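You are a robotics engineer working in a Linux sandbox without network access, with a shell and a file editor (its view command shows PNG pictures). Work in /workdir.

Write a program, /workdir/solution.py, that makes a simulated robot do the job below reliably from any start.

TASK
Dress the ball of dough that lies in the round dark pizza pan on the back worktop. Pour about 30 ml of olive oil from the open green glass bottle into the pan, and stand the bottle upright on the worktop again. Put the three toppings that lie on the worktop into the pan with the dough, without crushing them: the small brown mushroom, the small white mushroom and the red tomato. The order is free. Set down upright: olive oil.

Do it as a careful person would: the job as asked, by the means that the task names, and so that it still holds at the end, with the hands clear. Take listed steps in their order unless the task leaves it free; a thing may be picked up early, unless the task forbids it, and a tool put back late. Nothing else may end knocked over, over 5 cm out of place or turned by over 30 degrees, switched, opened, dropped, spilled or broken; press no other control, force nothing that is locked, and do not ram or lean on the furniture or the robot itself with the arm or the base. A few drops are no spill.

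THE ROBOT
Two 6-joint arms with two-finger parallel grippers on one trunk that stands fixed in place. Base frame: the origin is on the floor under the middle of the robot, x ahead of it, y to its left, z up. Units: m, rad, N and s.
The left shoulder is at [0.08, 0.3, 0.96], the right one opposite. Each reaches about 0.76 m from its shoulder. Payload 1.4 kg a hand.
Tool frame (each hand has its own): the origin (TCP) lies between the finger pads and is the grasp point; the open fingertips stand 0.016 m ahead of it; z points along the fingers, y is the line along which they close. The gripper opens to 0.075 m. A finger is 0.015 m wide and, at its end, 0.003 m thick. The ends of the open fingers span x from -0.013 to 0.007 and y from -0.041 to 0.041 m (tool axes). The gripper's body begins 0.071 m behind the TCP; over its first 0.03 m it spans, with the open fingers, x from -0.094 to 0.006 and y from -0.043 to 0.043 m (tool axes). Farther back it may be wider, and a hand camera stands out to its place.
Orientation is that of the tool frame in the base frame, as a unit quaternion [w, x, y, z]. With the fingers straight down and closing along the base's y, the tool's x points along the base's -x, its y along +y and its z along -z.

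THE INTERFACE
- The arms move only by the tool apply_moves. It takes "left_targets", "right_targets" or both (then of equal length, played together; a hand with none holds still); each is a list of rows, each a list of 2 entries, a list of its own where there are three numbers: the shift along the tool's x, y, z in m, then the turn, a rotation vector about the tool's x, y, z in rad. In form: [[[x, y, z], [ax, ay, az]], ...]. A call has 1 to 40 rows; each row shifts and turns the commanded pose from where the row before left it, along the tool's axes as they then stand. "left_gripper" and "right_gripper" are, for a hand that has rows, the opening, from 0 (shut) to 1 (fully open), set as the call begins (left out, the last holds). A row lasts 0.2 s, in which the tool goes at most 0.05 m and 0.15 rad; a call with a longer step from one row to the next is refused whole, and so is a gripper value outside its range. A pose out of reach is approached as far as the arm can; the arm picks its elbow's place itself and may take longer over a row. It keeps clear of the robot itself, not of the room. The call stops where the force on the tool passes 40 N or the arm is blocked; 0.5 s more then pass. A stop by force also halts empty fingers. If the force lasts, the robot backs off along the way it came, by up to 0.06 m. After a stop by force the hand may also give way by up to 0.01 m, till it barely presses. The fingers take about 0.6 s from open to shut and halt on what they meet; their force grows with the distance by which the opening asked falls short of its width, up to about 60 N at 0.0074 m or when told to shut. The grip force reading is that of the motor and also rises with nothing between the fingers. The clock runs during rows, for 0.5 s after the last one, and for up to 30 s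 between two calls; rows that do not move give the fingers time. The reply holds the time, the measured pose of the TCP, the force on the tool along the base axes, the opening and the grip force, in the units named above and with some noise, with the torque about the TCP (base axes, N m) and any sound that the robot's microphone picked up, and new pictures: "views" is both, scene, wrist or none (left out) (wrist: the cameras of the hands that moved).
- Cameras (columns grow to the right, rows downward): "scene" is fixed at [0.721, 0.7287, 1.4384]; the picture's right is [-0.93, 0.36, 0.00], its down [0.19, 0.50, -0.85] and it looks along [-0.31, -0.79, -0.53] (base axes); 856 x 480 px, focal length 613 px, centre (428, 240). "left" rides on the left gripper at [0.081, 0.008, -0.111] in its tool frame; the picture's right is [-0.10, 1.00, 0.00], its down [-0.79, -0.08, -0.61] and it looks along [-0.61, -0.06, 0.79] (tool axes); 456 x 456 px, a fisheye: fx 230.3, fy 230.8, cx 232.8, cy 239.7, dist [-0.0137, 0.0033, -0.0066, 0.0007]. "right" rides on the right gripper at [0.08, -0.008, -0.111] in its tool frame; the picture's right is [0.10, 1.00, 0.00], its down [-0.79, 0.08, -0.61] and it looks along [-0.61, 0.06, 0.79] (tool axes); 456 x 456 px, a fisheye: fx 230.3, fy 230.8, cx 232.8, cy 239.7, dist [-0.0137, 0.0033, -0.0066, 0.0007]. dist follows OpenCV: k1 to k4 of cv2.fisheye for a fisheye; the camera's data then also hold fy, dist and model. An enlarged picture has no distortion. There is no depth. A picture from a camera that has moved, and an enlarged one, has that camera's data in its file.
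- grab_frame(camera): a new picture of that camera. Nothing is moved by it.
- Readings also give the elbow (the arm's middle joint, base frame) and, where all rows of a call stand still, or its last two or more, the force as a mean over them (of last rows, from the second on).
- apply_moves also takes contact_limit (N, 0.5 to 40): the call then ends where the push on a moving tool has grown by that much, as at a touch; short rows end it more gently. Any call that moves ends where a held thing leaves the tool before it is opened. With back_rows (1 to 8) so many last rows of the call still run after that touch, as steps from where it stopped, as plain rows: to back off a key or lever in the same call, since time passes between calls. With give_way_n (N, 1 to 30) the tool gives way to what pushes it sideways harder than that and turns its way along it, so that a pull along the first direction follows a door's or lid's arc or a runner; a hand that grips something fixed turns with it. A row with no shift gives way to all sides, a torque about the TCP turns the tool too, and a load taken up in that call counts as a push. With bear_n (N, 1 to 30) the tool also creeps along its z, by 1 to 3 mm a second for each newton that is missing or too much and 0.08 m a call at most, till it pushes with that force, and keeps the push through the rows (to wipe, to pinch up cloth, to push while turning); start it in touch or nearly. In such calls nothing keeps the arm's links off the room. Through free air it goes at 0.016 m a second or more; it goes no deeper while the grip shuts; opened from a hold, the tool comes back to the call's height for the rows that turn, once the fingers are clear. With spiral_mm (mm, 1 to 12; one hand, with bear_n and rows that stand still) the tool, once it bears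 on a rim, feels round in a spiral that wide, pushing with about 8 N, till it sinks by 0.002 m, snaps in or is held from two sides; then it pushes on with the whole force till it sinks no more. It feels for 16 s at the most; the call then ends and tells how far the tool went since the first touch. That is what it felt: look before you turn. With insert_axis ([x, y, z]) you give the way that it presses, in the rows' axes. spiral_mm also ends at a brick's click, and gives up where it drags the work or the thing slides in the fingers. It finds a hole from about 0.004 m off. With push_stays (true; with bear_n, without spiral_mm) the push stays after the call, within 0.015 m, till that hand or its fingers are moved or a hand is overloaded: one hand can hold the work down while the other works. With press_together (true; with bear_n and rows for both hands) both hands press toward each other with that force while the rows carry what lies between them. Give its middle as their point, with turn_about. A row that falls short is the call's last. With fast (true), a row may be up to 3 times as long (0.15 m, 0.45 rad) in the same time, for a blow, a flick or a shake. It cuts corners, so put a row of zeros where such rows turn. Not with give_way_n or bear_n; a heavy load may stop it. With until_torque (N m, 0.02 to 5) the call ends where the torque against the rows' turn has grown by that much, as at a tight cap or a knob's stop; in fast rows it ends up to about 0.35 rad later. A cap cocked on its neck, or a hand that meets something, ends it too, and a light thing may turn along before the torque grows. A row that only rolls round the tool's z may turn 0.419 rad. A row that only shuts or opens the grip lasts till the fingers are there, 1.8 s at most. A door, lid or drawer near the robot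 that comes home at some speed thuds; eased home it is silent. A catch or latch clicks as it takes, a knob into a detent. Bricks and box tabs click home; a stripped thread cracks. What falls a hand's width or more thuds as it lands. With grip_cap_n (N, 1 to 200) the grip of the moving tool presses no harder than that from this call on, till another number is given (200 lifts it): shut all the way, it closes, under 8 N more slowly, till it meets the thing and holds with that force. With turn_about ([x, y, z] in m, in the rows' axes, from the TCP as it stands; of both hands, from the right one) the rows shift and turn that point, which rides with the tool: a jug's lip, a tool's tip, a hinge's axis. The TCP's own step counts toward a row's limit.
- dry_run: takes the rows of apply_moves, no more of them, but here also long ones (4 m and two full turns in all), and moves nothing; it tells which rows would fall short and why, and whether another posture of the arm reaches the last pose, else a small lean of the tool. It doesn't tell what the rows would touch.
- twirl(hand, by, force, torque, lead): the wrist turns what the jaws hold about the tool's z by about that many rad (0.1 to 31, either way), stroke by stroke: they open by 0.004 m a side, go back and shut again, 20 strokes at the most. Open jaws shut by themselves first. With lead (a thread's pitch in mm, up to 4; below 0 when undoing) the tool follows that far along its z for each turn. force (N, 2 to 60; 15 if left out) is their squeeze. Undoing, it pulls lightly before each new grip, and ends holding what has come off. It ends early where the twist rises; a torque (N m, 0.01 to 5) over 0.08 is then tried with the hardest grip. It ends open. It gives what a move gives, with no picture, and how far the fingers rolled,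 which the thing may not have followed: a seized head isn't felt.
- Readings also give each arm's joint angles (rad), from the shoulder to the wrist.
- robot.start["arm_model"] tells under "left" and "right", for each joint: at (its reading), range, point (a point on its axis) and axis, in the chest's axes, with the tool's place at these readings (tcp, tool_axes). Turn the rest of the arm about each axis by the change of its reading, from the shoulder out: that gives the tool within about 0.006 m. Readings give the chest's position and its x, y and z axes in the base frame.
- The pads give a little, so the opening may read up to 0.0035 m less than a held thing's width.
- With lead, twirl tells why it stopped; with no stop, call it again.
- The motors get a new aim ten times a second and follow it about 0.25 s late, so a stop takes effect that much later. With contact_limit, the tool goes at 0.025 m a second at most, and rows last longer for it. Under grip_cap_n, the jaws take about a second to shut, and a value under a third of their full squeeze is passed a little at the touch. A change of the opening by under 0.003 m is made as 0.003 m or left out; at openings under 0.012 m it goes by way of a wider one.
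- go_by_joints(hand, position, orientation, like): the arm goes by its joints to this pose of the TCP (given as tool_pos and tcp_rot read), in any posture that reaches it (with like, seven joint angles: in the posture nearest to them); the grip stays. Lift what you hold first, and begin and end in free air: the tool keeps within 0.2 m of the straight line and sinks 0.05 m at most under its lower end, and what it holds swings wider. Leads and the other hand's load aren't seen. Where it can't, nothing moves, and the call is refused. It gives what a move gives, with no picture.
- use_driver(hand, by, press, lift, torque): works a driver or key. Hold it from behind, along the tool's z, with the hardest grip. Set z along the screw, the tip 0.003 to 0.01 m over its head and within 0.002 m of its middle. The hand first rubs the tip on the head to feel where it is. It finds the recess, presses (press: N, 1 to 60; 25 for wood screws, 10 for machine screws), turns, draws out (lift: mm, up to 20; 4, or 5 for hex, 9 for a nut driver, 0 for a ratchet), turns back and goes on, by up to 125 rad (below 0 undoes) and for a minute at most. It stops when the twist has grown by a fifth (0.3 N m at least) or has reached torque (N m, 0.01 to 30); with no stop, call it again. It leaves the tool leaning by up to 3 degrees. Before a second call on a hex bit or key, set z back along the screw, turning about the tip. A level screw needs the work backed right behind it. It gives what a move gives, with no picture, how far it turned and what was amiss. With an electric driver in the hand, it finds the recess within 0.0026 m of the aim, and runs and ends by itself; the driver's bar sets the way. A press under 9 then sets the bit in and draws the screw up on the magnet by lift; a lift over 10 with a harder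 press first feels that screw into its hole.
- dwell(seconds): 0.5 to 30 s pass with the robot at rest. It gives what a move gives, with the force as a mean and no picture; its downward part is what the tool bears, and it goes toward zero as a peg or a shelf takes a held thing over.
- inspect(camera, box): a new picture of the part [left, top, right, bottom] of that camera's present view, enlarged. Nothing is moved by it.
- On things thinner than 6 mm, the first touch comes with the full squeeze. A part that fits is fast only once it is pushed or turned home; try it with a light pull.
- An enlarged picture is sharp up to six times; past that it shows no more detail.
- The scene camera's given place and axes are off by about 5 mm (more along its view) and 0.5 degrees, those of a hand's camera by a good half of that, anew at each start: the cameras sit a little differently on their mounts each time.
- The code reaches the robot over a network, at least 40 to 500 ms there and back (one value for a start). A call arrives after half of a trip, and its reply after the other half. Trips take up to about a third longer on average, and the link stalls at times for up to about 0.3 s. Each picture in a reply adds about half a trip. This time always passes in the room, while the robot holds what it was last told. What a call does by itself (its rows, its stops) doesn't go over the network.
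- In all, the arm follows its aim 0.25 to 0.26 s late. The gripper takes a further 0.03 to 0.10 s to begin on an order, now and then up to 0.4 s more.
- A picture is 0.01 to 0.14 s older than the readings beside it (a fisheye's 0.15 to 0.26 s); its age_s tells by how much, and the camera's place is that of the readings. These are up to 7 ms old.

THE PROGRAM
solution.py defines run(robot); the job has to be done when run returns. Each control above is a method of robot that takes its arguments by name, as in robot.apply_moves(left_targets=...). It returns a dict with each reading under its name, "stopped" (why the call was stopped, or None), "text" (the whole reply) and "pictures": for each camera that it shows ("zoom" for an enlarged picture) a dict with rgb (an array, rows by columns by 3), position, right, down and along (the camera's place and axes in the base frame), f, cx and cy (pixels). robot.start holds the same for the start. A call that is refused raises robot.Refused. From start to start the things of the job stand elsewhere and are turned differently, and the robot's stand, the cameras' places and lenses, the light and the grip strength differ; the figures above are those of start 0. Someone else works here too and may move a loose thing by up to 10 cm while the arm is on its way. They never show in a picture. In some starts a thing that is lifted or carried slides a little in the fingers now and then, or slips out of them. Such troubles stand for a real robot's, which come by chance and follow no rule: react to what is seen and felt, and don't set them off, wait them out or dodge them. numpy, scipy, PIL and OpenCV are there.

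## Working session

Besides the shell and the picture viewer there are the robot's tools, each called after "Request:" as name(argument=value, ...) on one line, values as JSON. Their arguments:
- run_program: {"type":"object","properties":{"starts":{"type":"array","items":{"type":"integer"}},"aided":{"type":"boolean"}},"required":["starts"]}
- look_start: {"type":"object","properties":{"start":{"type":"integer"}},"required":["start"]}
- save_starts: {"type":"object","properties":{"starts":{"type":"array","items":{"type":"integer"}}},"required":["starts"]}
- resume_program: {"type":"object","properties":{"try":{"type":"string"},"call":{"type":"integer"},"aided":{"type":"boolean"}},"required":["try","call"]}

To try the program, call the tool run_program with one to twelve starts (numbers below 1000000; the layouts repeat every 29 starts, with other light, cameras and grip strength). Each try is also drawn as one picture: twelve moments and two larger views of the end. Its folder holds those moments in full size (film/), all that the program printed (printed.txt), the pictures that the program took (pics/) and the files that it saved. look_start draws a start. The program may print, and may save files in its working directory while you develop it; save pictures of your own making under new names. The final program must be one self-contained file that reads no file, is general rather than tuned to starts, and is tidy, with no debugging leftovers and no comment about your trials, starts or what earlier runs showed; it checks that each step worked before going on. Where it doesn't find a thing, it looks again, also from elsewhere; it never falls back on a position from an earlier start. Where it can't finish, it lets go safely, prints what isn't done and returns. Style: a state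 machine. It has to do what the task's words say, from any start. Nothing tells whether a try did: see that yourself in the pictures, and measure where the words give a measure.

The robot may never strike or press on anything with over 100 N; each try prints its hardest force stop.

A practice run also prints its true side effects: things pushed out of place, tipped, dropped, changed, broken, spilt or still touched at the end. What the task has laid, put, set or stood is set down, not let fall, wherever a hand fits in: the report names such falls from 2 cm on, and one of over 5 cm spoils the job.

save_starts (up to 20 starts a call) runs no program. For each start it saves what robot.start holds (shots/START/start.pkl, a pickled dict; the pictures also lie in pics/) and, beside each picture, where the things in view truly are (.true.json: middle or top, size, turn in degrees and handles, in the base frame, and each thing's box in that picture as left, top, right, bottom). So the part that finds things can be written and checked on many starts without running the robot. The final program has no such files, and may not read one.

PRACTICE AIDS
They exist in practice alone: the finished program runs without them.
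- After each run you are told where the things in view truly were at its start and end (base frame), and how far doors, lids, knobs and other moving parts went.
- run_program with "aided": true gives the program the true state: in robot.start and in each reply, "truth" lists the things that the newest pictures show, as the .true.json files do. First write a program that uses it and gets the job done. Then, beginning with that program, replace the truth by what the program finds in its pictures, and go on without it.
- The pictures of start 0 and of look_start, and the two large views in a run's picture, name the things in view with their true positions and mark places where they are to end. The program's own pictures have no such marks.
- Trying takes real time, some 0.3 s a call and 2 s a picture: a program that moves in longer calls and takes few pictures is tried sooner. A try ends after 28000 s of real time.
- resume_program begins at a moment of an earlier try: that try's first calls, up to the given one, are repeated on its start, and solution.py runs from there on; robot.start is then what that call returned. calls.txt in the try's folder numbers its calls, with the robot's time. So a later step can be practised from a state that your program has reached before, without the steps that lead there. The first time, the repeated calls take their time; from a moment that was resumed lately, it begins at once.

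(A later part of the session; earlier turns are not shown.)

```bash
cd /workdir && wc -l src/*.py && cat src/a_head.py src/b_vision.py
```

```text
  133 src/a_head.py
  346 src/b_vision.py
  178 src/c_arm.py
  394 src/d_map.py
  525 src/e_job.py
 1576 total
"""Dresses the dough in the pizza pan: about 30 ml of olive oil, then three toppings.

The hand cameras find the things, and the same sightings correct the arms' pose readings.
Every grasp and every way is checked for reach and clearance before the arm moves.
The oil is measured by the area of its puddle, which the free hand watches.
Class Job is the state machine.
"""
from copy import copy
from functools import cached_property
from typing import Callable, NamedTuple

import cv2
import numpy as np
from scipy.optimize import least_squares

rad = np.radians
UP = np.array([0.0, 0.0, 1.0])

# ------------------------------------------------------------------ the things (m, N, ml)

WORKTOP = 0.82
WORK_AREA = np.array([[0.24, -0.62], [0.90, 0.62]])
PAN_RADIUS, PAN_RIM, PAN_FLOOR, FLOOR_RADIUS = 0.164, 0.843, 0.824, 0.147


# Colours are lightness, redness and yellowness relative to the worktop.
def is_red(light, red, yellow):
    return (red > 0.5) & (light > -0.8)


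def is_brown(light, red, yellow):
    return (red > 0.09) & (red < 0.5) & (yellow > 0.1) & (light > 0.1)


def is_cream(light, red, yellow):
    return (light > 0.4) & (abs(red) < 0.12) & (yellow < 0.4)


def is_white(light, red, yellow):
    return is_cream(light, red, yellow) & (yellow < 0.25)


def is_mushroom(*colour):
    return is_brown(*colour) | is_cream(*colour)


class Round(NamedTuple):
    """A thing that looks like a flattened ball."""
    label: str
    radius: float
    half_height: float
    middle: float  # height of its widest part over what it lies on
    top: float
    colour: Callable
    channels: tuple = (1, 0, 0)  # the mix of red, green and blue in which its outline is clearest
    contrast: tuple = (1, 0, 0)  # the mix of lightness, redness and yellowness by which it stands out
    fallen: bool = False  # it may lie any way up


ROUND = {
    "dough": Round("dough", 0.0508, 0.024, 0.017, 0.045, is_cream),
    "tomato": Round("tomato", 0.0338, 0.028, 0.026, 0.055, is_red, (1, -1, 0), (0, 1, 0)),
    "white": Round("white mushroom", 0.0260, 0.017, 0.029, 0.045, is_white),
    "brown": Round("brown mushroom", 0.0256, 0.016, 0.029, 0.045, is_brown, (2, 0, -1), (1, 1, 1)),
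}
FALLEN = {
    "tomato": ROUND["tomato"]._replace(fallen=True),
    "white": ROUND["white"]._replace(fallen=True, radius=0.0253),
    "brown": ROUND["brown"]._replace(fallen=True, radius=0.0247, colour=is_mushroom),
}
TOPPINGS = ("white", "tomato", "brown")
THINGS = (*ROUND, "bottle")
SOFT_GRIP = 5.5

# (height, radius) from the foot to the mouth
BOTTLE = np.array([(0.001, 0.0300), (0.004, 0.0305), (0.131, 0.0305), (0.164, 0.013), (0.198, 0.013)])
BOTTLE_HEIGHT, BOTTLE_MIDDLE = 0.198, 0.10
BOTTLE_WEIGHT, BOTTLE_MASS_HEIGHT = 4.5, 0.075
DRY_TILT = rad(78)  # no oil runs yet
OIL_WANTED = 30.0
OIL_PER_AREA = 2200.0  # ml in a square metre of settled puddle


def label(name):
    return ROUND[name].label if name in ROUND else name


class Trouble(Exception):
    """A step did not work."""


# ------------------------------------------------------------------ geometry

def unit(v):
    return v / np.linalg.norm(v, axis=-1, keepdims=True)


def turn(vector):
    return cv2.Rodrigues(np.asarray(vector, float))[0]


def turn_vector(rotation):
    return cv2.Rodrigues(np.ascontiguousarray(rotation))[0].ravel()


def attitude(yaw, pitch, roll=0.0):
    """Tool axes whose z points along yaw, pitch below the horizon, with the camera underneath."""
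    c, s = np.cos(pitch), np.sin(pitch)
    return turn(yaw * UP) @ np.array([[-s, 0, c], [0, 1, 0], [-c, 0, -s]]) @ turn(roll * UP)


def heading(angle):
    return np.stack([np.cos(angle), np.sin(angle), np.zeros_like(angle)], -1)


def bearing(v):
    return np.arctan2(v[1], v[0])


def at_height(xy, z):
    xy = np.asarray(xy, float)[..., :2]
    return np.concatenate([xy, np.broadcast_to(z, xy.shape[:-1])[..., None]], -1)


def in_work_area(points):
    xy = points[..., :2]
    return ((xy > WORK_AREA[0]) & (xy < WORK_AREA[1])).all(-1)


def grid(xs, ys):
    return np.stack(np.meshgrid(xs, ys, indexing="ij"), -1)


# ------------------------------------------------------------------ pictures

class Picture:
    """A picture with its camera's pose, which can be corrected afterwards."""

    def __init__(self, data):
        self.rgb = data["rgb"].astype(np.float32)
        self.read_position = self.position = np.array(data["position"], float)
        self.read_axes = self.axes = np.array([data["right"], data["down"], data["along"]], float).T
        self.focal = np.array([data["f"], data.get("fy", data["f"])])
        self.centre = np.array([data["cx"], data["cy"]])
        self.size = np.array(self.rgb.shape[1::-1])
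        self.bend = data["dist"] if data.get("model") == "fisheye" else None

    def correct(self, rotation, shift):
        self.position, self.axes = rotation @ self.read_position + shift, rotation @ self.read_axes

    def stretch(self, angle):
        return 1 + sum(k * angle ** (2 * i + 2) for i, k in enumerate(self.bend))

    def project(self, points):
        v = (points - self.position) @ self.axes
        if self.bend is None:
            return self.centre + self.focal * v[..., :2] / np.maximum(v[..., 2:], 1e-3)
        off_axis = np.linalg.norm(v[..., :2], axis=-1, keepdims=True) + 1e-12
        angle = np.arctan2(off_axis, v[..., 2:])
        return self.centre + self.focal * v[..., :2] / off_axis * angle * self.stretch(np.minimum(angle, 1.4))

    def rays(self, pixels):
        xy = (pixels - self.centre) / self.focal
        if self.bend is None:
            return unit(at_height(xy, 1.0)) @ self.axes.T
        angle = bent = np.linalg.norm(xy, axis=-1, keepdims=True) + 1e-12
        for _ in range(4):
            angle = bent / self.stretch(angle)
        return np.concatenate([xy / bent * np.sin(angle), np.cos(angle)], -1) @ self.axes.T

    def shows(self, pixels):
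        inside = ((pixels > 2) & (pixels < self.size - 3)).all(-1)
        if self.bend is not None:
            inside &= np.linalg.norm((pixels - self.centre) / self.focal, axis=-1) < 1.07
        return inside

    @staticmethod
    def sample(image, pixels):
        table = np.asarray(pixels, np.float32).reshape(-1, pixels.shape[-2], 2)
        values = cv2.remap(image, table, None, cv2.INTER_LINEAR, borderMode=cv2.BORDER_REPLICATE)
        return values.reshape(pixels.shape[:-1] + image.shape[2:])

    @cached_property
    def colours(self):
        """Lightness, redness and yellowness as logarithms, so that exposure and cast only shift them."""
        log = np.log(cv2.GaussianBlur(self.rgb, (0, 0), 0.7) + 6)
        return np.dstack([log.mean(2), log[..., 0] - log[..., 1], log[..., 1] - log[..., 2]])

    @cached_property
    def tones(self):
        """The colours relative to those of the worktop."""
        pixels = grid(np.arange(2, self.size[0], 6), np.arange(2, self.size[1], 6)).reshape(-1, 2)
        pixels = pixels[self.shows(pixels)]
        rays = self.rays(pixels)
        hits = self.position + rays * (WORKTOP - self.position[2]) / np.minimum(rays[:, 2:], -1e-6)
        on_top = in_work_area(hits) & (hits[:, 0] > 0.42)
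        pixels = pixels[on_top] if on_top.sum() > 50 else pixels
        return self.colours - np.median(self.colours[pixels[:, 1], pixels[:, 0]], axis=0)


# ------------------------------------------------------------------ finding round things

class Sighting(NamedTuple):
    """A thing's middle in the camera's axes, with the relative errors across and along the view."""
    offset: np.ndarray
    across: float
    along: float
    quality: float

    def point(self, picture):
        return picture.position + picture.axes @ self.offset


def has_colour(thing, tones):
    return thing.colour(*np.moveaxis(tones, -1, 0))


def flatness(thing, way):
    return np.sqrt(way[2] ** 2 + (thing.half_height / thing.radius) ** 2 * (1 - way[2] ** 2))


def squash(level=0.0, slanting=0.0):
    return np.array([[1 + level, slanting], [slanting, 1 - level]])


def colour_seeds(picture, thing):
    """Directions, angular radii and contrasts of the largest discs that fit into patches of a thing's colour."""
    mask = has_colour(thing, picture.tones).astype(np.uint8)
    for outline in cv2.findContours(mask, cv2.RETR_LIST, cv2.CHAIN_APPROX_SIMPLE)[0]:
        if cv2.contourArea(outline) < 1500:
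            cv2.drawContours(mask, [outline], 0, 1, cv2.FILLED)
    depth = cv2.distanceTransform(mask, cv2.DIST_L2, 5)
    rows, columns = np.nonzero((depth >= 3) & (depth == cv2.dilate(depth, np.ones((7, 7)))))
    taken, ring = [], heading(np.linspace(0, 2 * np.pi, 12, endpoint=False))[:, :2]
    for i in np.argsort(-depth[rows, columns])[:200]:
        pixel, radius = np.array([columns[i], rows[i]], float), depth[rows[i], columns[i]]
        if all(np.linalg.norm(pixel - other) > reach for other, reach in taken):
            taken.append((pixel, radius))
            way, *rim = picture.rays(pixel + radius * np.array([(0, 0), (1, 0), (0, 1), (-1, 0), (0, -1)]))
            inner, outer = (picture.sample(picture.tones, pixel + r * ring) for r in (0.6 * radius, 1.5 * radius + 2))
            contrast = np.percentile((inner - outer) @ thing.contrast, 35)
            yield way, np.linalg.norm(rim - way, axis=1).mean() / flatness(thing, way), contrast


def measure_round(picture, thing, way, angle, held=False):
    """Fits an ellipse to a round thing's outline near a guess; None where there is none of that colour."""
    signal = cv2.GaussianBlur(picture.rgb @ np.float32(thing.channels), (0, 0), 0.7)
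    spokes = heading(np.linspace(0, 2 * np.pi, 48, endpoint=False))[:, :2]
    each, near, pixel = np.arange(len(spokes)), np.arange(-2, 3), 1 / picture.focal[0]
    shape = np.diag([1.0, flatness(thing, way)])
    for least, most in ((0.6, 1.55), (0.8, 1.2)):
        level = unit(np.cross(way, UP + 1e-6))
        plane = shape @ [level, np.cross(way, level)]
        radii = np.arange(least * angle - pixel, most * angle + 2 * pixel, pixel / 2)
        pixels = picture.project(picture.position + way + radii[:, None] * (spokes @ plane)[:, None])
        profile = picture.sample(signal, pixels)
        fall = np.maximum(profile[:, :-2] - profile[:, 2:], 1e-3)
        edge = np.clip(fall.argmax(1), 2, fall.shape[1] - 3)
        weights = fall[each[:, None], edge[:, None] + near] ** 2
        reach = radii[edge + 1] + pixel / 2 * (weights @ near) / weights.sum(1)
        seen = picture.shows(pixels[each, np.minimum(edge + 5, len(radii) - 1)])
        if seen.mean() < 0.55:
            return None
        points, tolerance = (reach[:, None] * spokes)[seen] / angle, 0.03 + 0.25 * pixel / angle
        fit = least_squares(lambda x: (np.linalg.norm((points - x[:2]) @ squash(*x[3:]), axis=1) - x[2]) / tolerance,
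                            [0, 0, np.median(reach[seen]) / angle] + [0, 0] * thing.fallen, loss="cauchy")
        shape = np.linalg.pinv(squash(*fit.x[3:])) @ shape
        longest, shortest = np.linalg.svd(shape)[1]
        way, angle, shape = unit(way + angle * fit.x[:2] @ plane), angle * fit.x[2] * longest, shape / longest
        if not 3 * pixel < angle < 0.6 or thing.fallen and shortest < 0.52 * longest:
            return None
    ring = spokes @ shape @ [level, np.cross(way, level)]
    inner, outer = (picture.sample(picture.tones, picture.project(picture.position + way + radius * ring))
                    for radius in (0.7 * angle, 1.15 * angle + 2 * pixel))
    stands_out = (inner - outer) @ thing.contrast > 0.25
    fitting = ((abs(fit.fun) < 2) & stands_out[seen]).sum() / len(spokes)
    if fitting < 0.45 or not held and (fitting < 0.55 or has_colour(thing, inner).mean() < 0.45):
        return None
    doubt = 1 + 8 * (1 - fitting) + thing.fallen
    return Sighting(way @ picture.axes * thing.radius / np.sin(np.arctan(angle)),
                    doubt * (0.3 * pixel + 0.015 * angle), doubt * (0.02 + 0.4 * pixel / angle), fitting)


def find_round(picture, thing, expected=None):
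    """All sightings of a round thing that could lie on the worktop."""
    seeds = []
    for way, angle, contrast in colour_seeds(picture, thing):
        distance = thing.radius / np.sin(angle)
        height = picture.position[2] + way[2] * distance - WORKTOP - thing.middle
        if abs(height) < 0.02 + 0.4 * distance and distance < 1.6:
            seeds.append((abs(height) / distance - contrast, way, angle))
    seeds = [seed[1:] for seed in sorted(seeds, key=lambda seed: seed[0])[:5]]
    if expected is not None and picture.shows(picture.project(expected)):
        offset = expected - picture.position
        seeds.append((unit(offset), thing.radius / np.linalg.norm(offset)))
    return [s for s in (measure_round(picture, thing, *seed) for seed in seeds) if s is not None]


# ------------------------------------------------------------------ finding the bottle and the pan

def edge_scores(picture, pixels, normals, reach):
    """How much like an outline it looks at each half pixel along the normals: a step with calm outside."""
    steps = np.arange(-reach - 1, reach + 4.1, 0.5)
    line = pixels[:, None] + steps[:, None] * normals[:, None]
    sideways = normals[:, None, ::-1] * [1, -1]
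    profile = np.mean([picture.sample(picture.colours, line + k * sideways) for k in range(-2, 3)], axis=0)
    step = ((profile[:, 4:] - profile[:, :-4]) ** 2).sum(2)
    step /= step + 0.1 ** 2
    return (step[:, :-6] - 0.3 * (step[:, 5:-1] + step[:, 6:])).astype(np.float32)


def fit_outline(picture, outline, guess, spread):
    """The parameters near guess for which outline(parameters) lies best on edges, and how well."""
    guess, spread = np.array(guess, float), np.array(spread, float)
    best, chance = guess, np.random.default_rng(0)
    for width in (1.0, 0.35, 0.12):
        points, outward = outline(best)
        pixels = picture.project(points)
        seen = picture.shows(pixels)
        if seen.mean() < 0.5:
            return guess, 0.0
        normals = unit(picture.project(points + 1e-4 * outward) - pixels)
        slopes = np.stack([100 * ((picture.project(outline(best + nudge / 100)[0]) - pixels) * normals).sum(1)
                           for nudge in np.diag(spread)], 1)[seen]
        reach = min(int(3 * width * np.linalg.norm(slopes, axis=1).max()) + 3, 120)
        scores = edge_scores(picture, pixels[seen], normals[seen], reach)
        mean, covariance = np.zeros(len(guess)), width ** 2 * np.eye(len(guess))
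        for _ in range(7):
            blur = np.sqrt(((slopes @ covariance) * slopes).sum(1).mean())
            smooth = cv2.GaussianBlur(scores, (2 * int(blur) + 3, 1), max(0.3, 0.35 * blur))
            tries = chance.multivariate_normal(mean, covariance, 2500)
            places = np.clip(np.rint(2 * (tries @ slopes.T + reach)).astype(int), 0, scores.shape[1] - 1)
            quality = smooth[np.arange(len(scores)), places].mean(1)
            elite = np.argsort(quality - 0.004 * ((tries + (best - guess) / spread) ** 2).sum(1))[-40:]
            mean, covariance = tries[elite].mean(0), 1.3 * np.cov(tries[elite].T) + 1e-6 * np.eye(len(guess))
        best = best + mean * spread
    return best, quality[elite].mean()


def bottle_outline(eye, foot, axis, up_to=BOTTLE_HEIGHT):
    """Points on the bottle's outline as seen from eye, and the outward directions there."""
    height = (eye - foot) @ axis
    toward = eye - foot - height * axis
    distance = np.linalg.norm(toward)
    plane = np.array([toward, np.cross(axis, toward)]) / distance
    z = np.tile(np.linspace(0.004, up_to - 0.003, 36), 2)
    radius = np.interp(z, *BOTTLE.T)
    slope = (np.interp(z + 0.001, *BOTTLE.T) - np.interp(z - 0.001, *BOTTLE.T)) / 0.002
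    around = np.arccos(np.clip((radius + slope * (height - z)) / distance, -0.9, 0.9)) * np.repeat([1, -1], 36)
    radial = heading(around)[:, :2] @ plane
    points = [foot + z[:, None] * axis + radius[:, None] * radial]
    outward = [radial - slope[:, None] * axis]
    for (z, radius), side, count in ((BOTTLE[0], -1, 19), (BOTTLE[-1], 1, 7)):
        if z <= up_to:
            radial = heading(np.linspace(-1.1, 1.1, count) + np.pi * (side * (height - z) > 0))[:, :2] @ plane
            points.append(foot + z * axis + radius * radial)
            across = np.cross(np.cross(axis, radial), points[-1] - eye)
            outward.append(across * side * np.sign(across @ axis)[:, None])
    return np.vstack(points), unit(np.vstack(outward))


def measure_bottle(picture, foot, axis, shift, lean, up_to=BOTTLE_HEIGHT):
    """The bottle's foot and axis near a guess, and how well its outline fits."""
    sideways = unit(np.cross(axis, picture.position - foot))
    plane = np.array([sideways, np.cross(sideways, axis)])

    def pose(x):
        leaning = unit(axis + x[3:] @ plane)
        return x[:3] - BOTTLE_MIDDLE * leaning, leaning

    x, quality = fit_outline(picture, lambda x: bottle_outline(picture.position, *pose(x), up_to),
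                             np.r_[foot + BOTTLE_MIDDLE * axis, 0, 0], [shift] * 3 + [lean] * 2)
    return (*pose(x), quality)


def column_means(picture, image, places, heights, aside=0.0):
    """The mean of an image over upright lines at the places; NaN where they are mostly out of view."""
    sideways = unit(np.cross(at_height(places, WORKTOP) - picture.position, UP))
    points = (at_height(places, WORKTOP) + aside * sideways)[..., None, :] + heights[:, None] * UP
    pixels = picture.project(points)
    seen = picture.shows(pixels)
    mean = (picture.sample(image, pixels) * seen).sum(-1) / np.maximum(seen.sum(-1), 1)
    return np.where(seen.mean(-1) > 0.6, mean, np.nan)


def peaks(places, scores, least, apart):
    """The best places with a score over least, at least that far apart."""
    places, scores, found = places.reshape(-1, 2), np.nan_to_num(scores.ravel(), nan=-np.inf), []
    while scores.max() > least and len(found) < 6:
        found.append(places[scores.argmax()])
        scores = np.where(np.linalg.norm(places - found[-1], axis=1) < apart, -np.inf, scores)
    return found


def places_near(low, high, step=0.008):
    return grid(*(np.arange(a, b, step) for a, b in zip(low, high)))


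def bottle_likeness(picture, places):
    """High where an upright thing with a yellow-green foot and a dark top stands at a place."""
    light, red, yellow = np.moveaxis(cv2.GaussianBlur(picture.tones, (0, 0), 1.0), -1, 0)
    green = np.clip(yellow - 2.5 * np.maximum(red, 0) - 2 * np.maximum(light - 0.1, 0), 0, 0.3) / 0.3
    foot, body, neck = np.linspace(0, 0.012, 3), np.linspace(0.02, 0.13, 8), np.linspace(0.145, 0.19, 4)

    def contrast(image, heights, inner, outer):
        mean = [column_means(picture, image, places, heights, aside) for aside in (-outer, -inner, inner, outer)]
        return (mean[1] + mean[2] - mean[0] - mean[3]) / 2

    dark = np.clip(-light, -0.4, 0.6)
    return (contrast(green, foot, 0.018, 0.045) + 0.5 * contrast(green, body, 0.018, 0.045)
            + 0.7 * contrast(dark, neck, 0.006, 0.035))


def find_bottle(picture, low, high):
    """The sighting of the upright bottle between two corners, or None."""
    places, best = places_near(low, high), None
    for place in peaks(places, bottle_likeness(picture, places), 0.25, 0.04)[:3]:
        foot, axis, quality = measure_bottle(picture, at_height(place, WORKTOP), UP, 0.008, 0.015)
        if quality > (best[0] if best else 0.52):
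            best = quality, foot + BOTTLE_MIDDLE * axis
    return best and Sighting((best[1] - picture.position) @ picture.axes, 0.006, 0.025, best[0] + 0.1)


def find_brown_posts(pictures):
    """Places of upright reddish-brown things, such as a pepper mill, that the pictures agree on."""
    places, shares = places_near(*WORK_AREA), []
    for picture in pictures:
        red = cv2.GaussianBlur(picture.tones[..., 1], (0, 0), 1.2)
        brown = ((red > 0.08) & (red < 0.7) & (picture.tones[..., 0] < 0.4)).astype(np.float32)
        shares.append(column_means(picture, brown, places, np.linspace(0.005, 0.11, 8)))
    return peaks(places, np.nansum(shares, axis=0) / np.maximum(np.isfinite(shares).sum(0), 2), 0.6, 0.06)


def measure_pan(picture, guess):
    """How well a pan's rim fits near a guess, and its middle."""
    outward = heading(np.linspace(0, 2 * np.pi, 90, endpoint=False))
    middle, quality = fit_outline(picture, lambda x: (x + PAN_RADIUS * outward, outward),
                                  at_height(guess, PAN_RIM), [0.03, 0.03, 0.002])
    return quality, middle[:2]


# ------------------------------------------------------------------ measuring the oil

class Puddle:
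    """Measures the oil on the pan's floor by comparing enlarged pictures with one of the dry pan."""
    CELL = 0.0015

    def __init__(self, pan, spot, dry):
        steps = np.arange(-0.16, 0.16, self.CELL)
        self.points = at_height(pan + grid(steps, steps), PAN_FLOOR)
        self.floor = np.linalg.norm(self.points[..., :2] - pan, axis=-1) < FLOOR_RADIUS + 0.006
        self.near_spot = np.linalg.norm(self.points[..., :2] - spot, axis=-1) < 0.04
        self.dry = self.from_above(dry)

    def from_above(self, picture):
        pixels = picture.project(self.points)
        self.floor &= picture.shows(pixels)
        return cv2.GaussianBlur(picture.sample(picture.colours, pixels), (0, 0), 1.3)

    def wet(self, picture, middles, radii):
        """The cells that the puddle covers, as far as the balls round the pouring arm do not hide them."""
        offsets = middles - picture.position
        widths = np.sqrt(1 - radii ** 2 / (offsets ** 2).sum(1))
        change = self.from_above(picture) - self.dry
        floor = self.floor & (unit(self.points - picture.position) @ unit(offsets).T < widths).all(-1)
        change -= np.median(change[self.floor], axis=0)
        noise = 1.5 * np.median(abs(change[self.floor]), axis=0)
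        wet = (change[..., 2] > max(0.085, 3 * noise[2])) | (change[..., 0] > max(0.14, 4 * noise[0]))
        disc = cv2.getStructuringElement(cv2.MORPH_ELLIPSE, (7, 7))
        wet = cv2.morphologyEx((wet & floor).astype(np.uint8), cv2.MORPH_CLOSE, disc)
        wet = cv2.morphologyEx(wet, cv2.MORPH_OPEN, disc)
        cv2.drawContours(wet, cv2.findContours(wet, cv2.RETR_EXTERNAL, cv2.CHAIN_APPROX_SIMPLE)[0], -1, 1, cv2.FILLED)
        patches = cv2.connectedComponents(wet)[1]
        return np.isin(patches, patches[self.near_spot & (wet > 0)])

    def volume(self, picture, balls):
        return self.wet(picture, *balls).sum() * self.CELL ** 2 * OIL_PER_AREA
```

```bash
cd /workdir && cat src/c_arm.py src/d_map.py
```

```text
# ------------------------------------------------------------------ the arms

JOINTS = [0, 1, 3, 4, 5, 6]  # the moving ones among the seven readings
STIFFNESS = np.array([80.0, 80.0, 80.0, 10.0, 10.0, 10.0])  # N m / rad
STRETCHED = rad(14)  # the elbow's angle when the arm is straight
SLACK = rad(3)
CAMERA = np.array([0.081, 0.0, -0.111])
OPENING = 0.075


def mirrored(*balls):
    return [(x, side * y, z, radius) for x, y, z, radius in balls for side in (1, -1)]


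# balls (x, y, z, radius) in the tool frame that cover the open fingers and the rest of the hand
FINGERS = np.array(mirrored((-0.003, 0.038, 0.009, 0.007), (-0.007, 0.040, -0.011, 0.011),
                            (-0.010, 0.044, -0.032, 0.015), (-0.034, 0.042, -0.033, 0.012),
                            (-0.012, 0.051, -0.056, 0.018), (-0.045, 0.051, -0.056, 0.018),
                            (-0.078, 0.052, -0.060, 0.018)))
HAND = np.array(mirrored((-0.018, 0.022, -0.092, 0.027), (-0.070, 0.022, -0.092, 0.027), (0.088, 0.008, -0.120, 0.017))
                + [(0.015, 0, -0.125, 0.012), (0.05, 0, -0.123, 0.012), (-0.044, 0, -0.135, 0.033),
                   (-0.044, 0, -0.185, 0.035), (-0.044, 0, -0.24, 0.042), (-0.11, 0, -0.165, 0.042)])


def gripping(width, *held):
    """Balls for the fingers when they are that far apart, and for what they hold."""
    fingers = FINGERS.copy()
    fingers[:, 1] -= np.sign(fingers[:, 1]) * (OPENING - min(width, OPENING)) / 2
    return np.vstack([fingers, *held])


class Arm:
    """One arm. Joint angles are true ones: the readings plus an offset that the pictures tell."""

    def __init__(self, name, start):
        model, chest = start["arm_model"][name], np.array(start["chest position"])
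        self.name = name
        self.rest = np.array(model["at"])[JOINTS]
        self.limits = np.array(model["range"])[JOINTS].T + [[rad(5)], [-rad(5)]]
        self.limits[0, 1], self.limits[0, 2], self.limits[1, 2] = rad(-55), STRETCHED + rad(8), rad(164)
        self.points = np.array(model["point"])[JOINTS] + chest
        self.axes = unit(np.array(model["axis"])[JOINTS])
        self.cross = np.cross(np.eye(3), self.axes[:, None])
        self.tcp = np.array(model["tcp"]) + chest
        u, _, v = np.linalg.svd(np.array(model["tool_axes"]).T)
        self.tool = u @ v
        self.shoulder = self.points[0]
        self.side = np.sign(self.shoulder[1])
        self.offset = np.zeros(6)
        self.load, self.mass_at = 0.0, np.zeros(3)
        self.holds, self.grip = None, FINGERS
        self.read(start)
        self.restart()
        self.home_reading = self.solve([0.30, 0.28 * self.side, 1.13], attitude(-rad(10) * self.side, rad(58)))

    def read(self, reply):
        self.reading = np.array(reply[self.name + "_joint angles"])[JOINTS]
        self.width = reply[self.name + "_width"]
        self.upthrust = reply.get(self.name + "_mean force", reply[self.name + "_wrist_force"])[2]

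    def restart(self):
        """Takes the measured pose as the commanded one."""
        self.aim, self.trim, self.commanded = self.reading, np.zeros(6), self.reading

    @property
    def q(self):
        return self.aim + self.offset

    @property
    def home(self):
        """A posture high over the worktop's edge, from which the camera sees it all."""
        return self.home_reading + self.offset

    def chain(self, q):
        """The tool's position and axes and the joints' points and axes, for one or many postures."""
        angle = (q - self.rest)[..., None, None]
        turns = np.eye(3) + np.sin(angle) * self.cross + (1 - np.cos(angle)) * (self.cross @ self.cross)
        rotation, shift = np.broadcast_to(np.eye(3), turns.shape[:-3] + (3, 3)), 0.0
        points, axes = np.empty(q.shape + (3,)), np.empty(q.shape + (3,))
        for i in range(6):
            points[..., i, :], axes[..., i, :] = rotation @ self.points[i] + shift, rotation @ self.axes[i]
            rotation = rotation @ turns[..., i, :, :]
            shift = points[..., i, :] - rotation @ self.points[i]
        return rotation @ self.tcp + shift, rotation @ self.tool, points, axes

    def pose(self, q=None):
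        """The tool's pose in a posture; without one, where it has got to."""
        return self.chain(self.reading + self.offset if q is None else q)[:2]

    def correction(self, offset):
        """The rotation and shift from what is read to what is true."""
        (p0, r0), (p1, r1) = self.pose(self.reading), self.pose(self.reading + offset)
        return r1 @ r0.T, p1 - r1 @ r0.T @ p0

    def solve(self, position, rotation, seed=None, slack=0.0):
        """The posture for a tool pose, or None. Plans leave the slack in the joints' ranges for corrections."""
        q = self.rest.copy() if seed is None else seed.copy()
        low, high = self.limits + self.offset + [[-slack], [slack]]
        for _ in range(25):
            p, r, points, axes = self.chain(q)
            error = np.r_[position - p, 0.2 * turn_vector(rotation @ r.T)]
            if error @ error < 2e-4 ** 2:
                return q
            jacobian = np.hstack([np.cross(axes, p - points), 0.2 * axes]).T
            step = np.linalg.solve(jacobian.T @ jacobian + 1e-4 * np.eye(6), jacobian.T @ error)
            before, q = q, np.clip(q + step * min(1, 0.5 / abs(step).max()), low, high)
            if abs(q - before).max() < 2e-4:
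                break
        return None

    def follow(self, poses, seed=None, slack=0.0):
        """The postures for a sequence of tool poses, or None."""
        path = []
        for position, rotation in poses:
            seed = self.solve(position, rotation, seed, slack)
            if seed is None:
                return None
            path.append(seed)
        return path

    def rise(self, q, height):
        """Postures straight up from q; the fingers lift toward the horizon where the reach demands it."""
        (position, rotation), path = self.pose(q), []
        for z in np.linspace(0, height, int(height / 0.035) + 2)[1:]:
            for tilt in [0.0] if self.holds == "bottle" else rad([0, 5, 10, 16, 24]):
                higher = self.solve(position + z * UP, rotation @ turn([0, -tilt, 0]), q)
                if higher is not None:
                    break
            else:
                break
            q, rotation = higher, rotation @ turn([0, -tilt, 0])
            path.append(q)
        return path

    def balls(self, q, grip):
        """Middles and radii of balls that cover the grip, the hand and the forearm, in this order."""
        position, rotation, points, _ = self.chain(q)
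        own = np.vstack([grip, HAND])
        share = np.linspace(0.2, 1, 5)[:, None]
        forearm = (1 - share) * points[..., 3:4, :] + share * points[..., 2:3, :]
        hand = position[..., None, :] + own[:, :3] @ np.swapaxes(rotation, -1, -2)
        return np.concatenate([hand, forearm], -2), np.r_[own[:, 3], [0.037] * len(share)]

    def sag(self, q):
        """How far the joints give for each newton that the hand carries."""
        position, rotation, points, axes = self.chain(q)
        return np.cross(axes, (position + rotation @ self.mass_at)[..., None, :] - points)[..., 2] / STIFFNESS

    def rows(self, path, speed, load, trim):
        """Rows that lead smoothly along the postures while load and trim change to the given ones."""
        aims = dense([self.aim] + [q - self.offset for q in path], least=8)
        share = np.linspace(0, 1, len(aims))[:, None]
        commands = aims + self.trim + share * (trim - self.trim)
        commands += self.sag(aims) * (self.load + share * (load - self.load))
        commands[0] = self.commanded
        positions, rotations = self.pose(commands)
        turns = [np.linalg.norm(turn_vector(a.T @ b)) for a, b in zip(rotations, rotations[1:])]
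        bend = np.clip(commands[1:, 2] - STRETCHED, 0.2, 1.0)
        lengths = np.max([np.linalg.norm(np.diff(positions, axis=0), axis=1) / 0.042, np.array(turns) / 0.12,
                          abs(np.diff(commands[:, 2])) / (0.16 * bend)], axis=0)
        along = np.r_[0, np.cumsum(lengths + 1e-9)]
        time = np.linspace(0, 1, int(1.5 * along[-1] / speed) + 2)[1:]
        commands = np.array([np.interp(time ** 2 * (3 - 2 * time) * along[-1], along, c) for c in commands.T]).T
        rows, (p0, r0) = [], self.pose(self.commanded)
        for p1, r1 in zip(*self.pose(commands)):
            rows.append([((p1 - p0) @ r0).tolist(), turn_vector(r0.T @ r1).tolist()])
            p0, r0 = p1, r1
        self.aim, self.load, self.trim, self.commanded = aims[-1], load, trim, commands[-1]
        return rows


def dense(path, least=1):
    """The postures of a path in joint space, with small steps between them."""
    legs = [np.linspace(a, b, max(int(abs(b - a).max() / 0.04) + 1, least // (len(path) - 1)) + 1)[1:]
            for a, b in zip(path, path[1:])]
    return np.vstack([path[0], *legs])


# ------------------------------------------------------------------ the map

OFFSET_SPREAD = rad([1.5, 2.0, 2.0, 4.0, 3.0, 4.0])
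OFFSET_DRIFT = rad([0.3, 0.4, 0.4, 0.8, 0.6, 0.8])  # over a long move


def bottle_cylinders(x, y):
    return [(x, y, 0.031, WORKTOP + 0.15), (x, y, 0.017, WORKTOP + BOTTLE_HEIGHT)]


class Map:
    """Where the things are. One Kalman filter holds their places and the arms' joint offsets."""

    def __init__(self, arms):
        self.arms = arms
        self.slot = {arm.name: slice(6 * i, 6 * i + 6) for i, arm in enumerate(arms)}
        self.slot.update({name: slice(12 + 3 * i, 15 + 3 * i) for i, name in enumerate(THINGS)})
        self.state = np.zeros(12 + 3 * len(THINGS))  # for each thing x, y and how much higher than usual it lies
        self.covariance = np.diag(np.r_[OFFSET_SPREAD, OFFSET_SPREAD, [1, 1, 0] * len(THINGS)] ** 2)
        self.last_look = {arm.name: arm.reading for arm in arms}
        self.known, self.lost, self.fallen = set(), set(), set()
        self.clutter = []  # cylinders round what is no part of the job
        self.pan_from_dough = None

    def place(self, name):
        return self.state[self.slot[name]][:2].copy()

    def looks(self, name):
        return FALLEN[name] if name in self.fallen else ROUND[name]

    def lose(self, *names):
        """Notes that things may now lie anywhere and any way up."""
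        self.lost.update(names)
        self.fallen.update(FALLEN.keys() & names)
        for name in self.known.intersection(names):
            self.put(name, self.place(name), 0.03)

    @property
    def pan(self):
        return None if self.pan_from_dough is None else self.place("dough") + self.pan_from_dough

    @property
    def lying(self):
        return self.known - {arm.holds for arm in self.arms}

    def in_pan(self, place):
        return self.pan is not None and np.linalg.norm(place - self.pan) < FLOOR_RADIUS

    def middle(self, name, state=None):
        point = (self.state if state is None else state)[self.slot[name]]
        ground = PAN_FLOOR if name == "dough" or self.in_pan(point[:2]) else WORKTOP
        return point + (ground + (BOTTLE_MIDDLE if name == "bottle" else ROUND[name].middle)) * UP

    def put(self, name, place, spread):
        """Notes that a thing is now about there."""
        self.state, self.covariance = self.moved(name, place, spread)
        self.known.add(name)

    def moved(self, name, place, spread):
        state, covariance, slot = self.state.copy(), self.covariance.copy(), self.slot[name]
        covariance[slot], covariance[:, slot] = 0, 0
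        state[slot] = at_height(place, 0.0)
        covariance[slot, slot] = np.diag([spread, spread, 0.007 * (name in self.fallen)]) ** 2
        return state, covariance

    def weigh(self, arm, picture, name, sighting, anew):
        """How surprising a sighting is, and the filter's state after it."""
        prior, covariance = self.moved(name, sighting.point(picture), 0.3) if anew else (self.state, self.covariance)
        state, slopes = prior, np.zeros((3, len(prior)))
        slopes[:, self.slot[name]] = np.eye(3)
        for _ in range(3):
            middle = self.middle(name, state)
            if arm:
                offset = state[self.slot[arm.name]]
                picture.correct(*arm.correction(offset))
                points, axes = arm.chain(arm.reading + offset)[2:]
                slopes[:, self.slot[arm.name]] = np.cross(middle - points, axes).T
            view = sighting.point(picture) - picture.position
            along = np.outer(view, view)
            across = sighting.across if arm else sighting.across + 0.012
            noise = sighting.along ** 2 * along + across ** 2 * (view @ view * np.eye(3) - along)
            miss = sighting.point(picture) - middle + slopes @ (state - prior)
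            weight = np.linalg.inv(slopes @ covariance @ slopes.T + noise + 0.0015 ** 2 * np.eye(3))
            gain = covariance @ slopes.T @ weight
            state = prior + gain @ miss
        return miss @ weight @ miss, state, covariance - gain @ slopes @ covariance

    def take(self, arm, picture, name, sightings, anew):
        """Takes the sighting that best fits the thing in its known place, or anew in another one."""
        options = []
        for sighting in sightings if anew or name in self.known else []:
            surprise, state, covariance = self.weigh(arm, picture, name, sighting, anew)
            middle = self.middle(name, state)
            if surprise < 20 and not anew or surprise < 10 and self.could_be(name, sighting, picture.position, middle):
                options.append((30 * sighting.quality - surprise, state, covariance))
        if options:
            _, self.state, self.covariance = best_of(options)
            self.known.add(name)
            for each in self.arms:
                each.offset = self.state[self.slot[each.name]]
        if arm:
            picture.correct(*arm.correction(arm.offset))
        return bool(options)

    def could_be(self, name, sighting, eye, middle):
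        """Whether a sighting in a new place may be believed: it is clear, and no other thing is in its way."""
        if name in self.known - self.lost:
            if sighting.along > 0.1 or np.linalg.norm(middle - self.middle(name)) > 0.14:
                return False
        line = np.linspace(eye, middle, 200)
        hidden = any(np.linalg.norm(line - self.middle(other), axis=1).min() < max(ROUND[other].radius, 0.03)
                     for other in (self.lying & set(ROUND)) - self.lost - {name})
        return not hidden and in_work_area(middle) and sighting.quality > 0.68

    def absorb(self, pictures):
        """Updates the map from pictures by arm (None: the scene camera) and returns the round things seen."""
        drift, found, seen = np.r_[np.zeros(12), [0.0007, 0.0007, 0] * len(THINGS)], [], set()
        for arm, picture in pictures.items():
            if arm:
                travel = np.linalg.norm(arm.reading - self.last_look[arm.name])
                drift[self.slot[arm.name]] = OFFSET_DRIFT * np.clip(travel, 0.15, 1)
                self.last_look[arm.name] = arm.reading
            for name in ROUND:
                if all(each.holds != name for each in self.arms):
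                    sightings = find_round(picture, self.looks(name), self.middle(name) if name in self.known else None)
                    if sightings:
                        found.append((arm, picture, name, sightings))
        self.covariance = self.covariance + np.diag(drift ** 2)
        found.sort(key=lambda each: min(sighting.along for sighting in each[3]))
        for elsewhere in (False, True):
            waiting, found = found, []
            for arm, picture, name, sightings in waiting:
                if self.take(arm, picture, name, sightings, anew=elsewhere and name not in seen):
                    seen.add(name)
                else:
                    found.append((arm, picture, name, sightings))
        return seen

    def absorb_bottle(self, arm, picture):
        """Updates the bottle's place, if the picture shows it upright."""
        if arm:
            picture.correct(*arm.correction(arm.offset))
        near = "bottle" in self.known - self.lost
        low, high = (self.place("bottle") - 0.13, self.place("bottle") + 0.13) if near else WORK_AREA
        sighting = find_bottle(picture, low, high)
        return bool(sighting) and any(self.take(arm, picture, "bottle", [sighting], anew) for anew in (False, True))

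    def absorb_pan(self, pictures):
        """Finds the pan's rim round the dough, which counts as lying in the middle unless it clearly does not."""
        quality, middle = best_of([measure_pan(picture, self.place("dough")) for picture in pictures])
        if quality > 0.35:
            aside = middle - self.place("dough")
            self.pan_from_dough = aside if np.linalg.norm(aside) > 0.02 and quality > 0.45 else np.zeros(2)
        return quality > 0.35

    def obstacles(self, without):
        """Upright cylinders (x, y, radius, top) round all that stands on the worktop."""
        cylinders = list(self.clutter)
        for name in self.lying - {without}:
            x, y, z = self.middle(name)
            if name == "bottle":
                cylinders += bottle_cylinders(x, y)
            else:
                thing = ROUND[name]
                top = z - thing.middle + thing.top
                cylinders += [(x, y, thing.radius, (z + top) / 2), (x, y, 0.8 * thing.radius, top)]
        return np.array(cylinders).reshape(-1, 4)

    def clearance(self, arm, postures, grip=None, without=None):
        """The least gap between the arm and anything else, in each posture."""
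        grip = arm.grip if grip is None else grip
        middles, radii = arm.balls(np.asarray(postures), grip)
        cylinders = self.obstacles(without)
        beside = np.linalg.norm(middles[..., None, :2] - cylinders[:, :2], axis=-1) - cylinders[:, 2]
        above = middles[..., 2:] - cylinders[:, 3]
        if self.pan is not None:
            from_wall = abs(np.linalg.norm(middles[..., None, :2] - self.pan, axis=-1) - PAN_RADIUS + 0.005) - 0.006
            beside, above = np.dstack([beside, from_wall]), np.dstack([above, middles[..., 2:] - PAN_RIM])
        gaps = np.hypot(np.maximum(beside, 0), np.maximum(above, 0)) + np.minimum(np.maximum(beside, above), 0)
        # the fingers and what they hold are meant to come close to the worktop
        ground = middles[..., 2:] - WORKTOP + 0.025 * (np.arange(len(radii)) < len(grip))[:, None]
        other = self.arms[arm is self.arms[0]]
        other_middles, other_radii = other.balls(other.q, other.grip)
        apart = np.linalg.norm(middles[..., None, :] - other_middles, axis=-1) - other_radii - 0.01
        return (np.dstack([gaps, ground, apart]).min(-1) - radii).min(-1)


# ------------------------------------------------------------------ planning

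ROOMY = 0.03
STANDOFFS = (0.09, 0.045, 0.0)
LIFT, RETREAT = 0.055, 0.05
PITCHES = rad([58, 51, 66, 45, 40, 36, 33, 74, 82])
SPOT_BEARINGS = {"white": rad(-70), "tomato": rad(-160), "brown": rad(100)}


def lifted(position, rotation, height=LIFT):
    """A pose above the given one, drawn back a little to spare a stretched arm."""
    return position + height * (UP - 0.25 * at_height(rotation[:, 2], 0.0)), rotation


def backed(position, rotation, distance):
    return position - distance * rotation[:, 2], rotation


def awkwardness(arm, swing):
    """Turning the hand aside counts more where the wrist then swings out over the cluttered ends of the worktop."""
    return abs(swing) * (2.5 if swing * arm.side < 0 else 1)


def strain(path):
    """A nearly straight arm is to be avoided: it is slow, and its force readings are poor."""
    return 0.03 * max(rad(55) - min(q[2] for q in path), 0)


def best_of(options):
    return max(options, key=lambda option: option[0], default=None)


def plan_route(world, arm, goal):
    """Postures that lead to goal with room to spare, over things if need be."""
    def options():
        yield [goal]
        for height in (0.04, 0.09, 0.15, 0.22):
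            up, down = arm.rise(arm.q, height), arm.rise(goal, height)[::-1]
            yield up + [goal]
            yield down + [goal]
            yield up + down + [goal]
            if arm.holds != "bottle":
                yield up + [arm.home] + down + [goal]

    rated = []
    for path in options():
        postures = dense([arm.q] + path)
        gaps, positions = world.clearance(arm, postures), arm.pose(postures)[0]
        wanted = np.minimum(*(gaps[end] + 0.2 * np.linalg.norm(positions - positions[end], axis=1) for end in (0, -1)))
        rated.append(((gaps - np.minimum(wanted, ROOMY)).min(), gaps.min() - min(gaps[0], 0.006), path))
        if rated[-1][0] > -0.003:
            return path
    _, spare, path = best_of(rated)
    if spare < -0.003:
        raise Trouble("there is no free way")
    return path


def plan_spot(world, arm, name, pitch, held):
    """The score and tool pose for setting down a topping, held at that point of the tool, beside the dough."""
    thing, options = ROUND[name], []
    grip = gripping(2 * thing.radius + 0.012)
    others = [other for other in world.known & set(ROUND) if other != name]
    for angle in rad(np.arange(0, 360, 15)):
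        spot = at_height(world.pan + 0.1 * heading(angle)[:2], PAN_FLOOR + max(world.middle(name)[2] - WORKTOP, 0.02))
        room = min(np.linalg.norm(spot[:2] - world.place(other)) - ROUND[other].radius - thing.radius
                   + 0.015 * (other == "dough") for other in others)
        for swing in rad([0, 20, -20]) if room > 0.015 else []:
            rotation = attitude(bearing(spot - arm.shoulder) + swing, pitch)
            pose = spot - rotation @ held, rotation
            path = arm.follow([lifted(*pose), pose, backed(*pose, RETREAT)])
            if path is not None:
                gap = min(world.clearance(arm, dense(path), grip, without=name).min(),
                          world.clearance(arm, path[-1:], FINGERS, without=name)[0], 0.018)
                options.append((gap + 0.5 * min(room - ROOMY, 0) - 0.004 * abs(swing) - strain(path)
                                + 0.002 * (np.cos(angle - SPOT_BEARINGS[name]) - 1), pose))
    return best_of(options)


def topping_grasp_pose(world, name, rotation):
    """At full stretch, where the fingers lie low, they take the thing nearer to their tips."""
    middle, low = world.middle(name), -rotation[2, 2] < np.sin(rad(38))
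    return backed(at_height(middle, max(middle[2], WORKTOP + 0.024)), rotation, 0.006 * low)


def topping_grasps(world, arm, name, pitch):
    """The scores and tool axes of the free ways to a topping at that pitch."""
    for swing in rad([0, 15, -15, 30, -30, 45, -45, 60, -60]):
        pose = topping_grasp_pose(world, name, attitude(bearing(world.middle(name) - arm.shoulder) + swing, pitch))
        path = arm.follow([backed(*pose, STANDOFFS[0]), pose, lifted(*pose)])
        if path is not None:
            gap = min(world.clearance(arm, dense(path), FINGERS, without=name).min(), 0.025)
            if gap > 0.002:
                yield gap - 0.004 * awkwardness(arm, swing) - strain(path), pose[1]


def plan_topping_grasp(world, name):
    """The arm and tool axes with which a topping is best taken and set down again."""
    options = []
    for arm in sorted(world.arms, key=lambda arm: np.linalg.norm(world.middle(name) - arm.shoulder)):
        for pitch in PITCHES:
            grasps = list(topping_grasps(world, arm, name, pitch))
            if grasps:
                score, rotation = best_of(grasps)
                spot = plan_spot(world, arm, name, pitch, np.zeros(3))
                options.append((score + (spot[0] if spot else -0.01) - 0.006 * abs(pitch - rad(55)), arm, rotation))
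                if options[-1][0] > 0.038:
                    return arm, rotation
        if options and best_of(options)[0] > 0.02:
            break
    if not options:
        raise Trouble(f"the {ROUND[name].label} cannot be reached")
    return best_of(options)[1:]


def bottle_grasp_pose(world, rotation, height):
    return at_height(world.place("bottle") + 0.008 * unit(rotation[:2, 2]), WORKTOP + height), rotation


def plan_bottle_grasp(world, arm):
    """The tool axes and the height for taking the bottle from the side."""
    options = []
    for height, pitch, dislike in ((0.095, rad(21), 0.0), (0.102, rad(24), 0.002), (0.110, rad(27), 0.005)):
        for swing in rad([0, 12, -12, 24, -24, 36, -36]):
            rotation = attitude(bearing(world.middle("bottle") - arm.shoulder) + swing, pitch)
            pose = bottle_grasp_pose(world, rotation, height)
            path = arm.follow([backed(*pose, STANDOFFS[0]), pose, lifted(*pose)])
            if path is not None:
                gap = min(world.clearance(arm, dense(path), FINGERS, without="bottle").min(), 0.025)
                if gap > 0.003:
                    options.append((gap - dislike - 0.01 * awkwardness(arm, swing), rotation, height))
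    if not options:
        raise Trouble("the bottle cannot be reached")
    return best_of(options)[1:]


def plan_pour_spot(world, arm):
    """Where the oil is to land: on the pan's floor near the robot, well clear of the dough and the wall."""
    angles = rad(180 + arm.side * np.array([50, 35, 65, 20, 5, -10]))
    spots = world.pan + 0.098 * heading(angles)[:, :2]
    return spots[np.argmax(np.minimum(np.linalg.norm(spots - world.place("dough"), axis=1), 0.09))]


def plan_pour(world, arm, spot, foot, axis):
    """Postures that roll the held bottle, a step at a time, from upright until its mouth is low over the spot."""
    mouth, grasp_pitch, options = foot + BOTTLE_HEIGHT * axis, np.arctan2(-axis[2], -axis[0]), []
    rolls = rad(np.r_[0:78:8, 78:102:0.8])
    for low_pitch, swing in [(rad(pitch), rad(swing)) for pitch in (5, 14) for swing in (15, 5, 25, -5, 35)]:
        yaw, poses = bearing(at_height(spot, 0.0) - arm.shoulder) + arm.side * swing, []
        for roll in rolls:
            pitch = np.interp(roll, rad([0, 64]), [grasp_pitch, low_pitch])
            rotation = attitude(yaw, pitch, arm.side * roll)
            rising = (rotation @ axis)[2]
            height = WORKTOP + 0.08 + BOTTLE_HEIGHT * max(rising, 0) + 0.031 * np.sqrt(1 - min(rising ** 2, 1))
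            short = 0.08 * max(1 - roll / rad(56), 0) * heading(yaw + arm.side * rad(70))
            poses.append((at_height(spot, height) + short - rotation @ mouth, rotation))
        path = arm.follow(poses, arm.q)
        if path is not None:
            gap = min(world.clearance(arm, path).min(), 0.025)
            if gap > 0.003:
                options.append((gap - strain(path) - 0.001 * len(options), path))
                if options[-1][0] > 0.015:
                    break
    if not options:
        raise Trouble("there is no room to pour")
    return best_of(options)[1]


def bars_way(world, arm, stand):
    """Whether the bottle, set down there, would leave no roomy way to a topping near it."""
    later = copy(world)
    later.clutter = world.clutter + bottle_cylinders(*stand[:2])
    near = [name for name in world.known.intersection(TOPPINGS)
            if np.linalg.norm(world.place(name) - stand[:2]) < 0.15 and not world.in_pan(world.place(name))]
    return any(all(score < 0.012 for pitch in PITCHES[:4] for score, _ in topping_grasps(later, arm, name, pitch))
               for name in near)


def plan_stand(world, arm, wish, yaw, pose_at):
    """The handy place for the bottle nearest to wish, and the hand's yaw there; pose_at makes a tool pose of them."""
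    options = []
    for shift in [np.zeros(3)] + [distance * heading(angle) for distance in (0.02, 0.04, 0.07, 0.1)
                                  for angle in rad([-90, 90, -45, 45, 0])]:
        stand = wish + shift
        for way in (yaw, bearing(stand - arm.shoulder)):
            pose = pose_at(stand, way)
            path = arm.follow([lifted(*pose), pose, backed(*pose, 0.06)], arm.q, SLACK)
            if path is not None and np.linalg.norm(stand[:2] - world.pan) > PAN_RADIUS + 0.033:
                gap = min(world.clearance(arm, dense(path[:2])).min(),
                          world.clearance(arm, dense(path[1:]), FINGERS).min(), 0.002)
                if gap == 0.002 and not bars_way(world, arm, stand):
                    return stand, way
                options.append((gap, stand, way))
    return best_of(options)[1:] if options else (wish, yaw)


def plan_view(world, arm, target, views):
    """The first posture with room to spare in which the camera sees target from (yaw, elevation, distance)."""
    for yaw, elevation, distance in views:
        rotation = attitude(yaw + arm.side * rad(12), elevation + rad(5))
        eye = target - distance * attitude(yaw, elevation)[:, 2]
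        q = arm.solve(eye - rotation @ CAMERA, rotation)
        if q is not None and world.clearance(arm, [q])[0] > ROOMY:
            return q
    raise Trouble("there is no place to look from")
```

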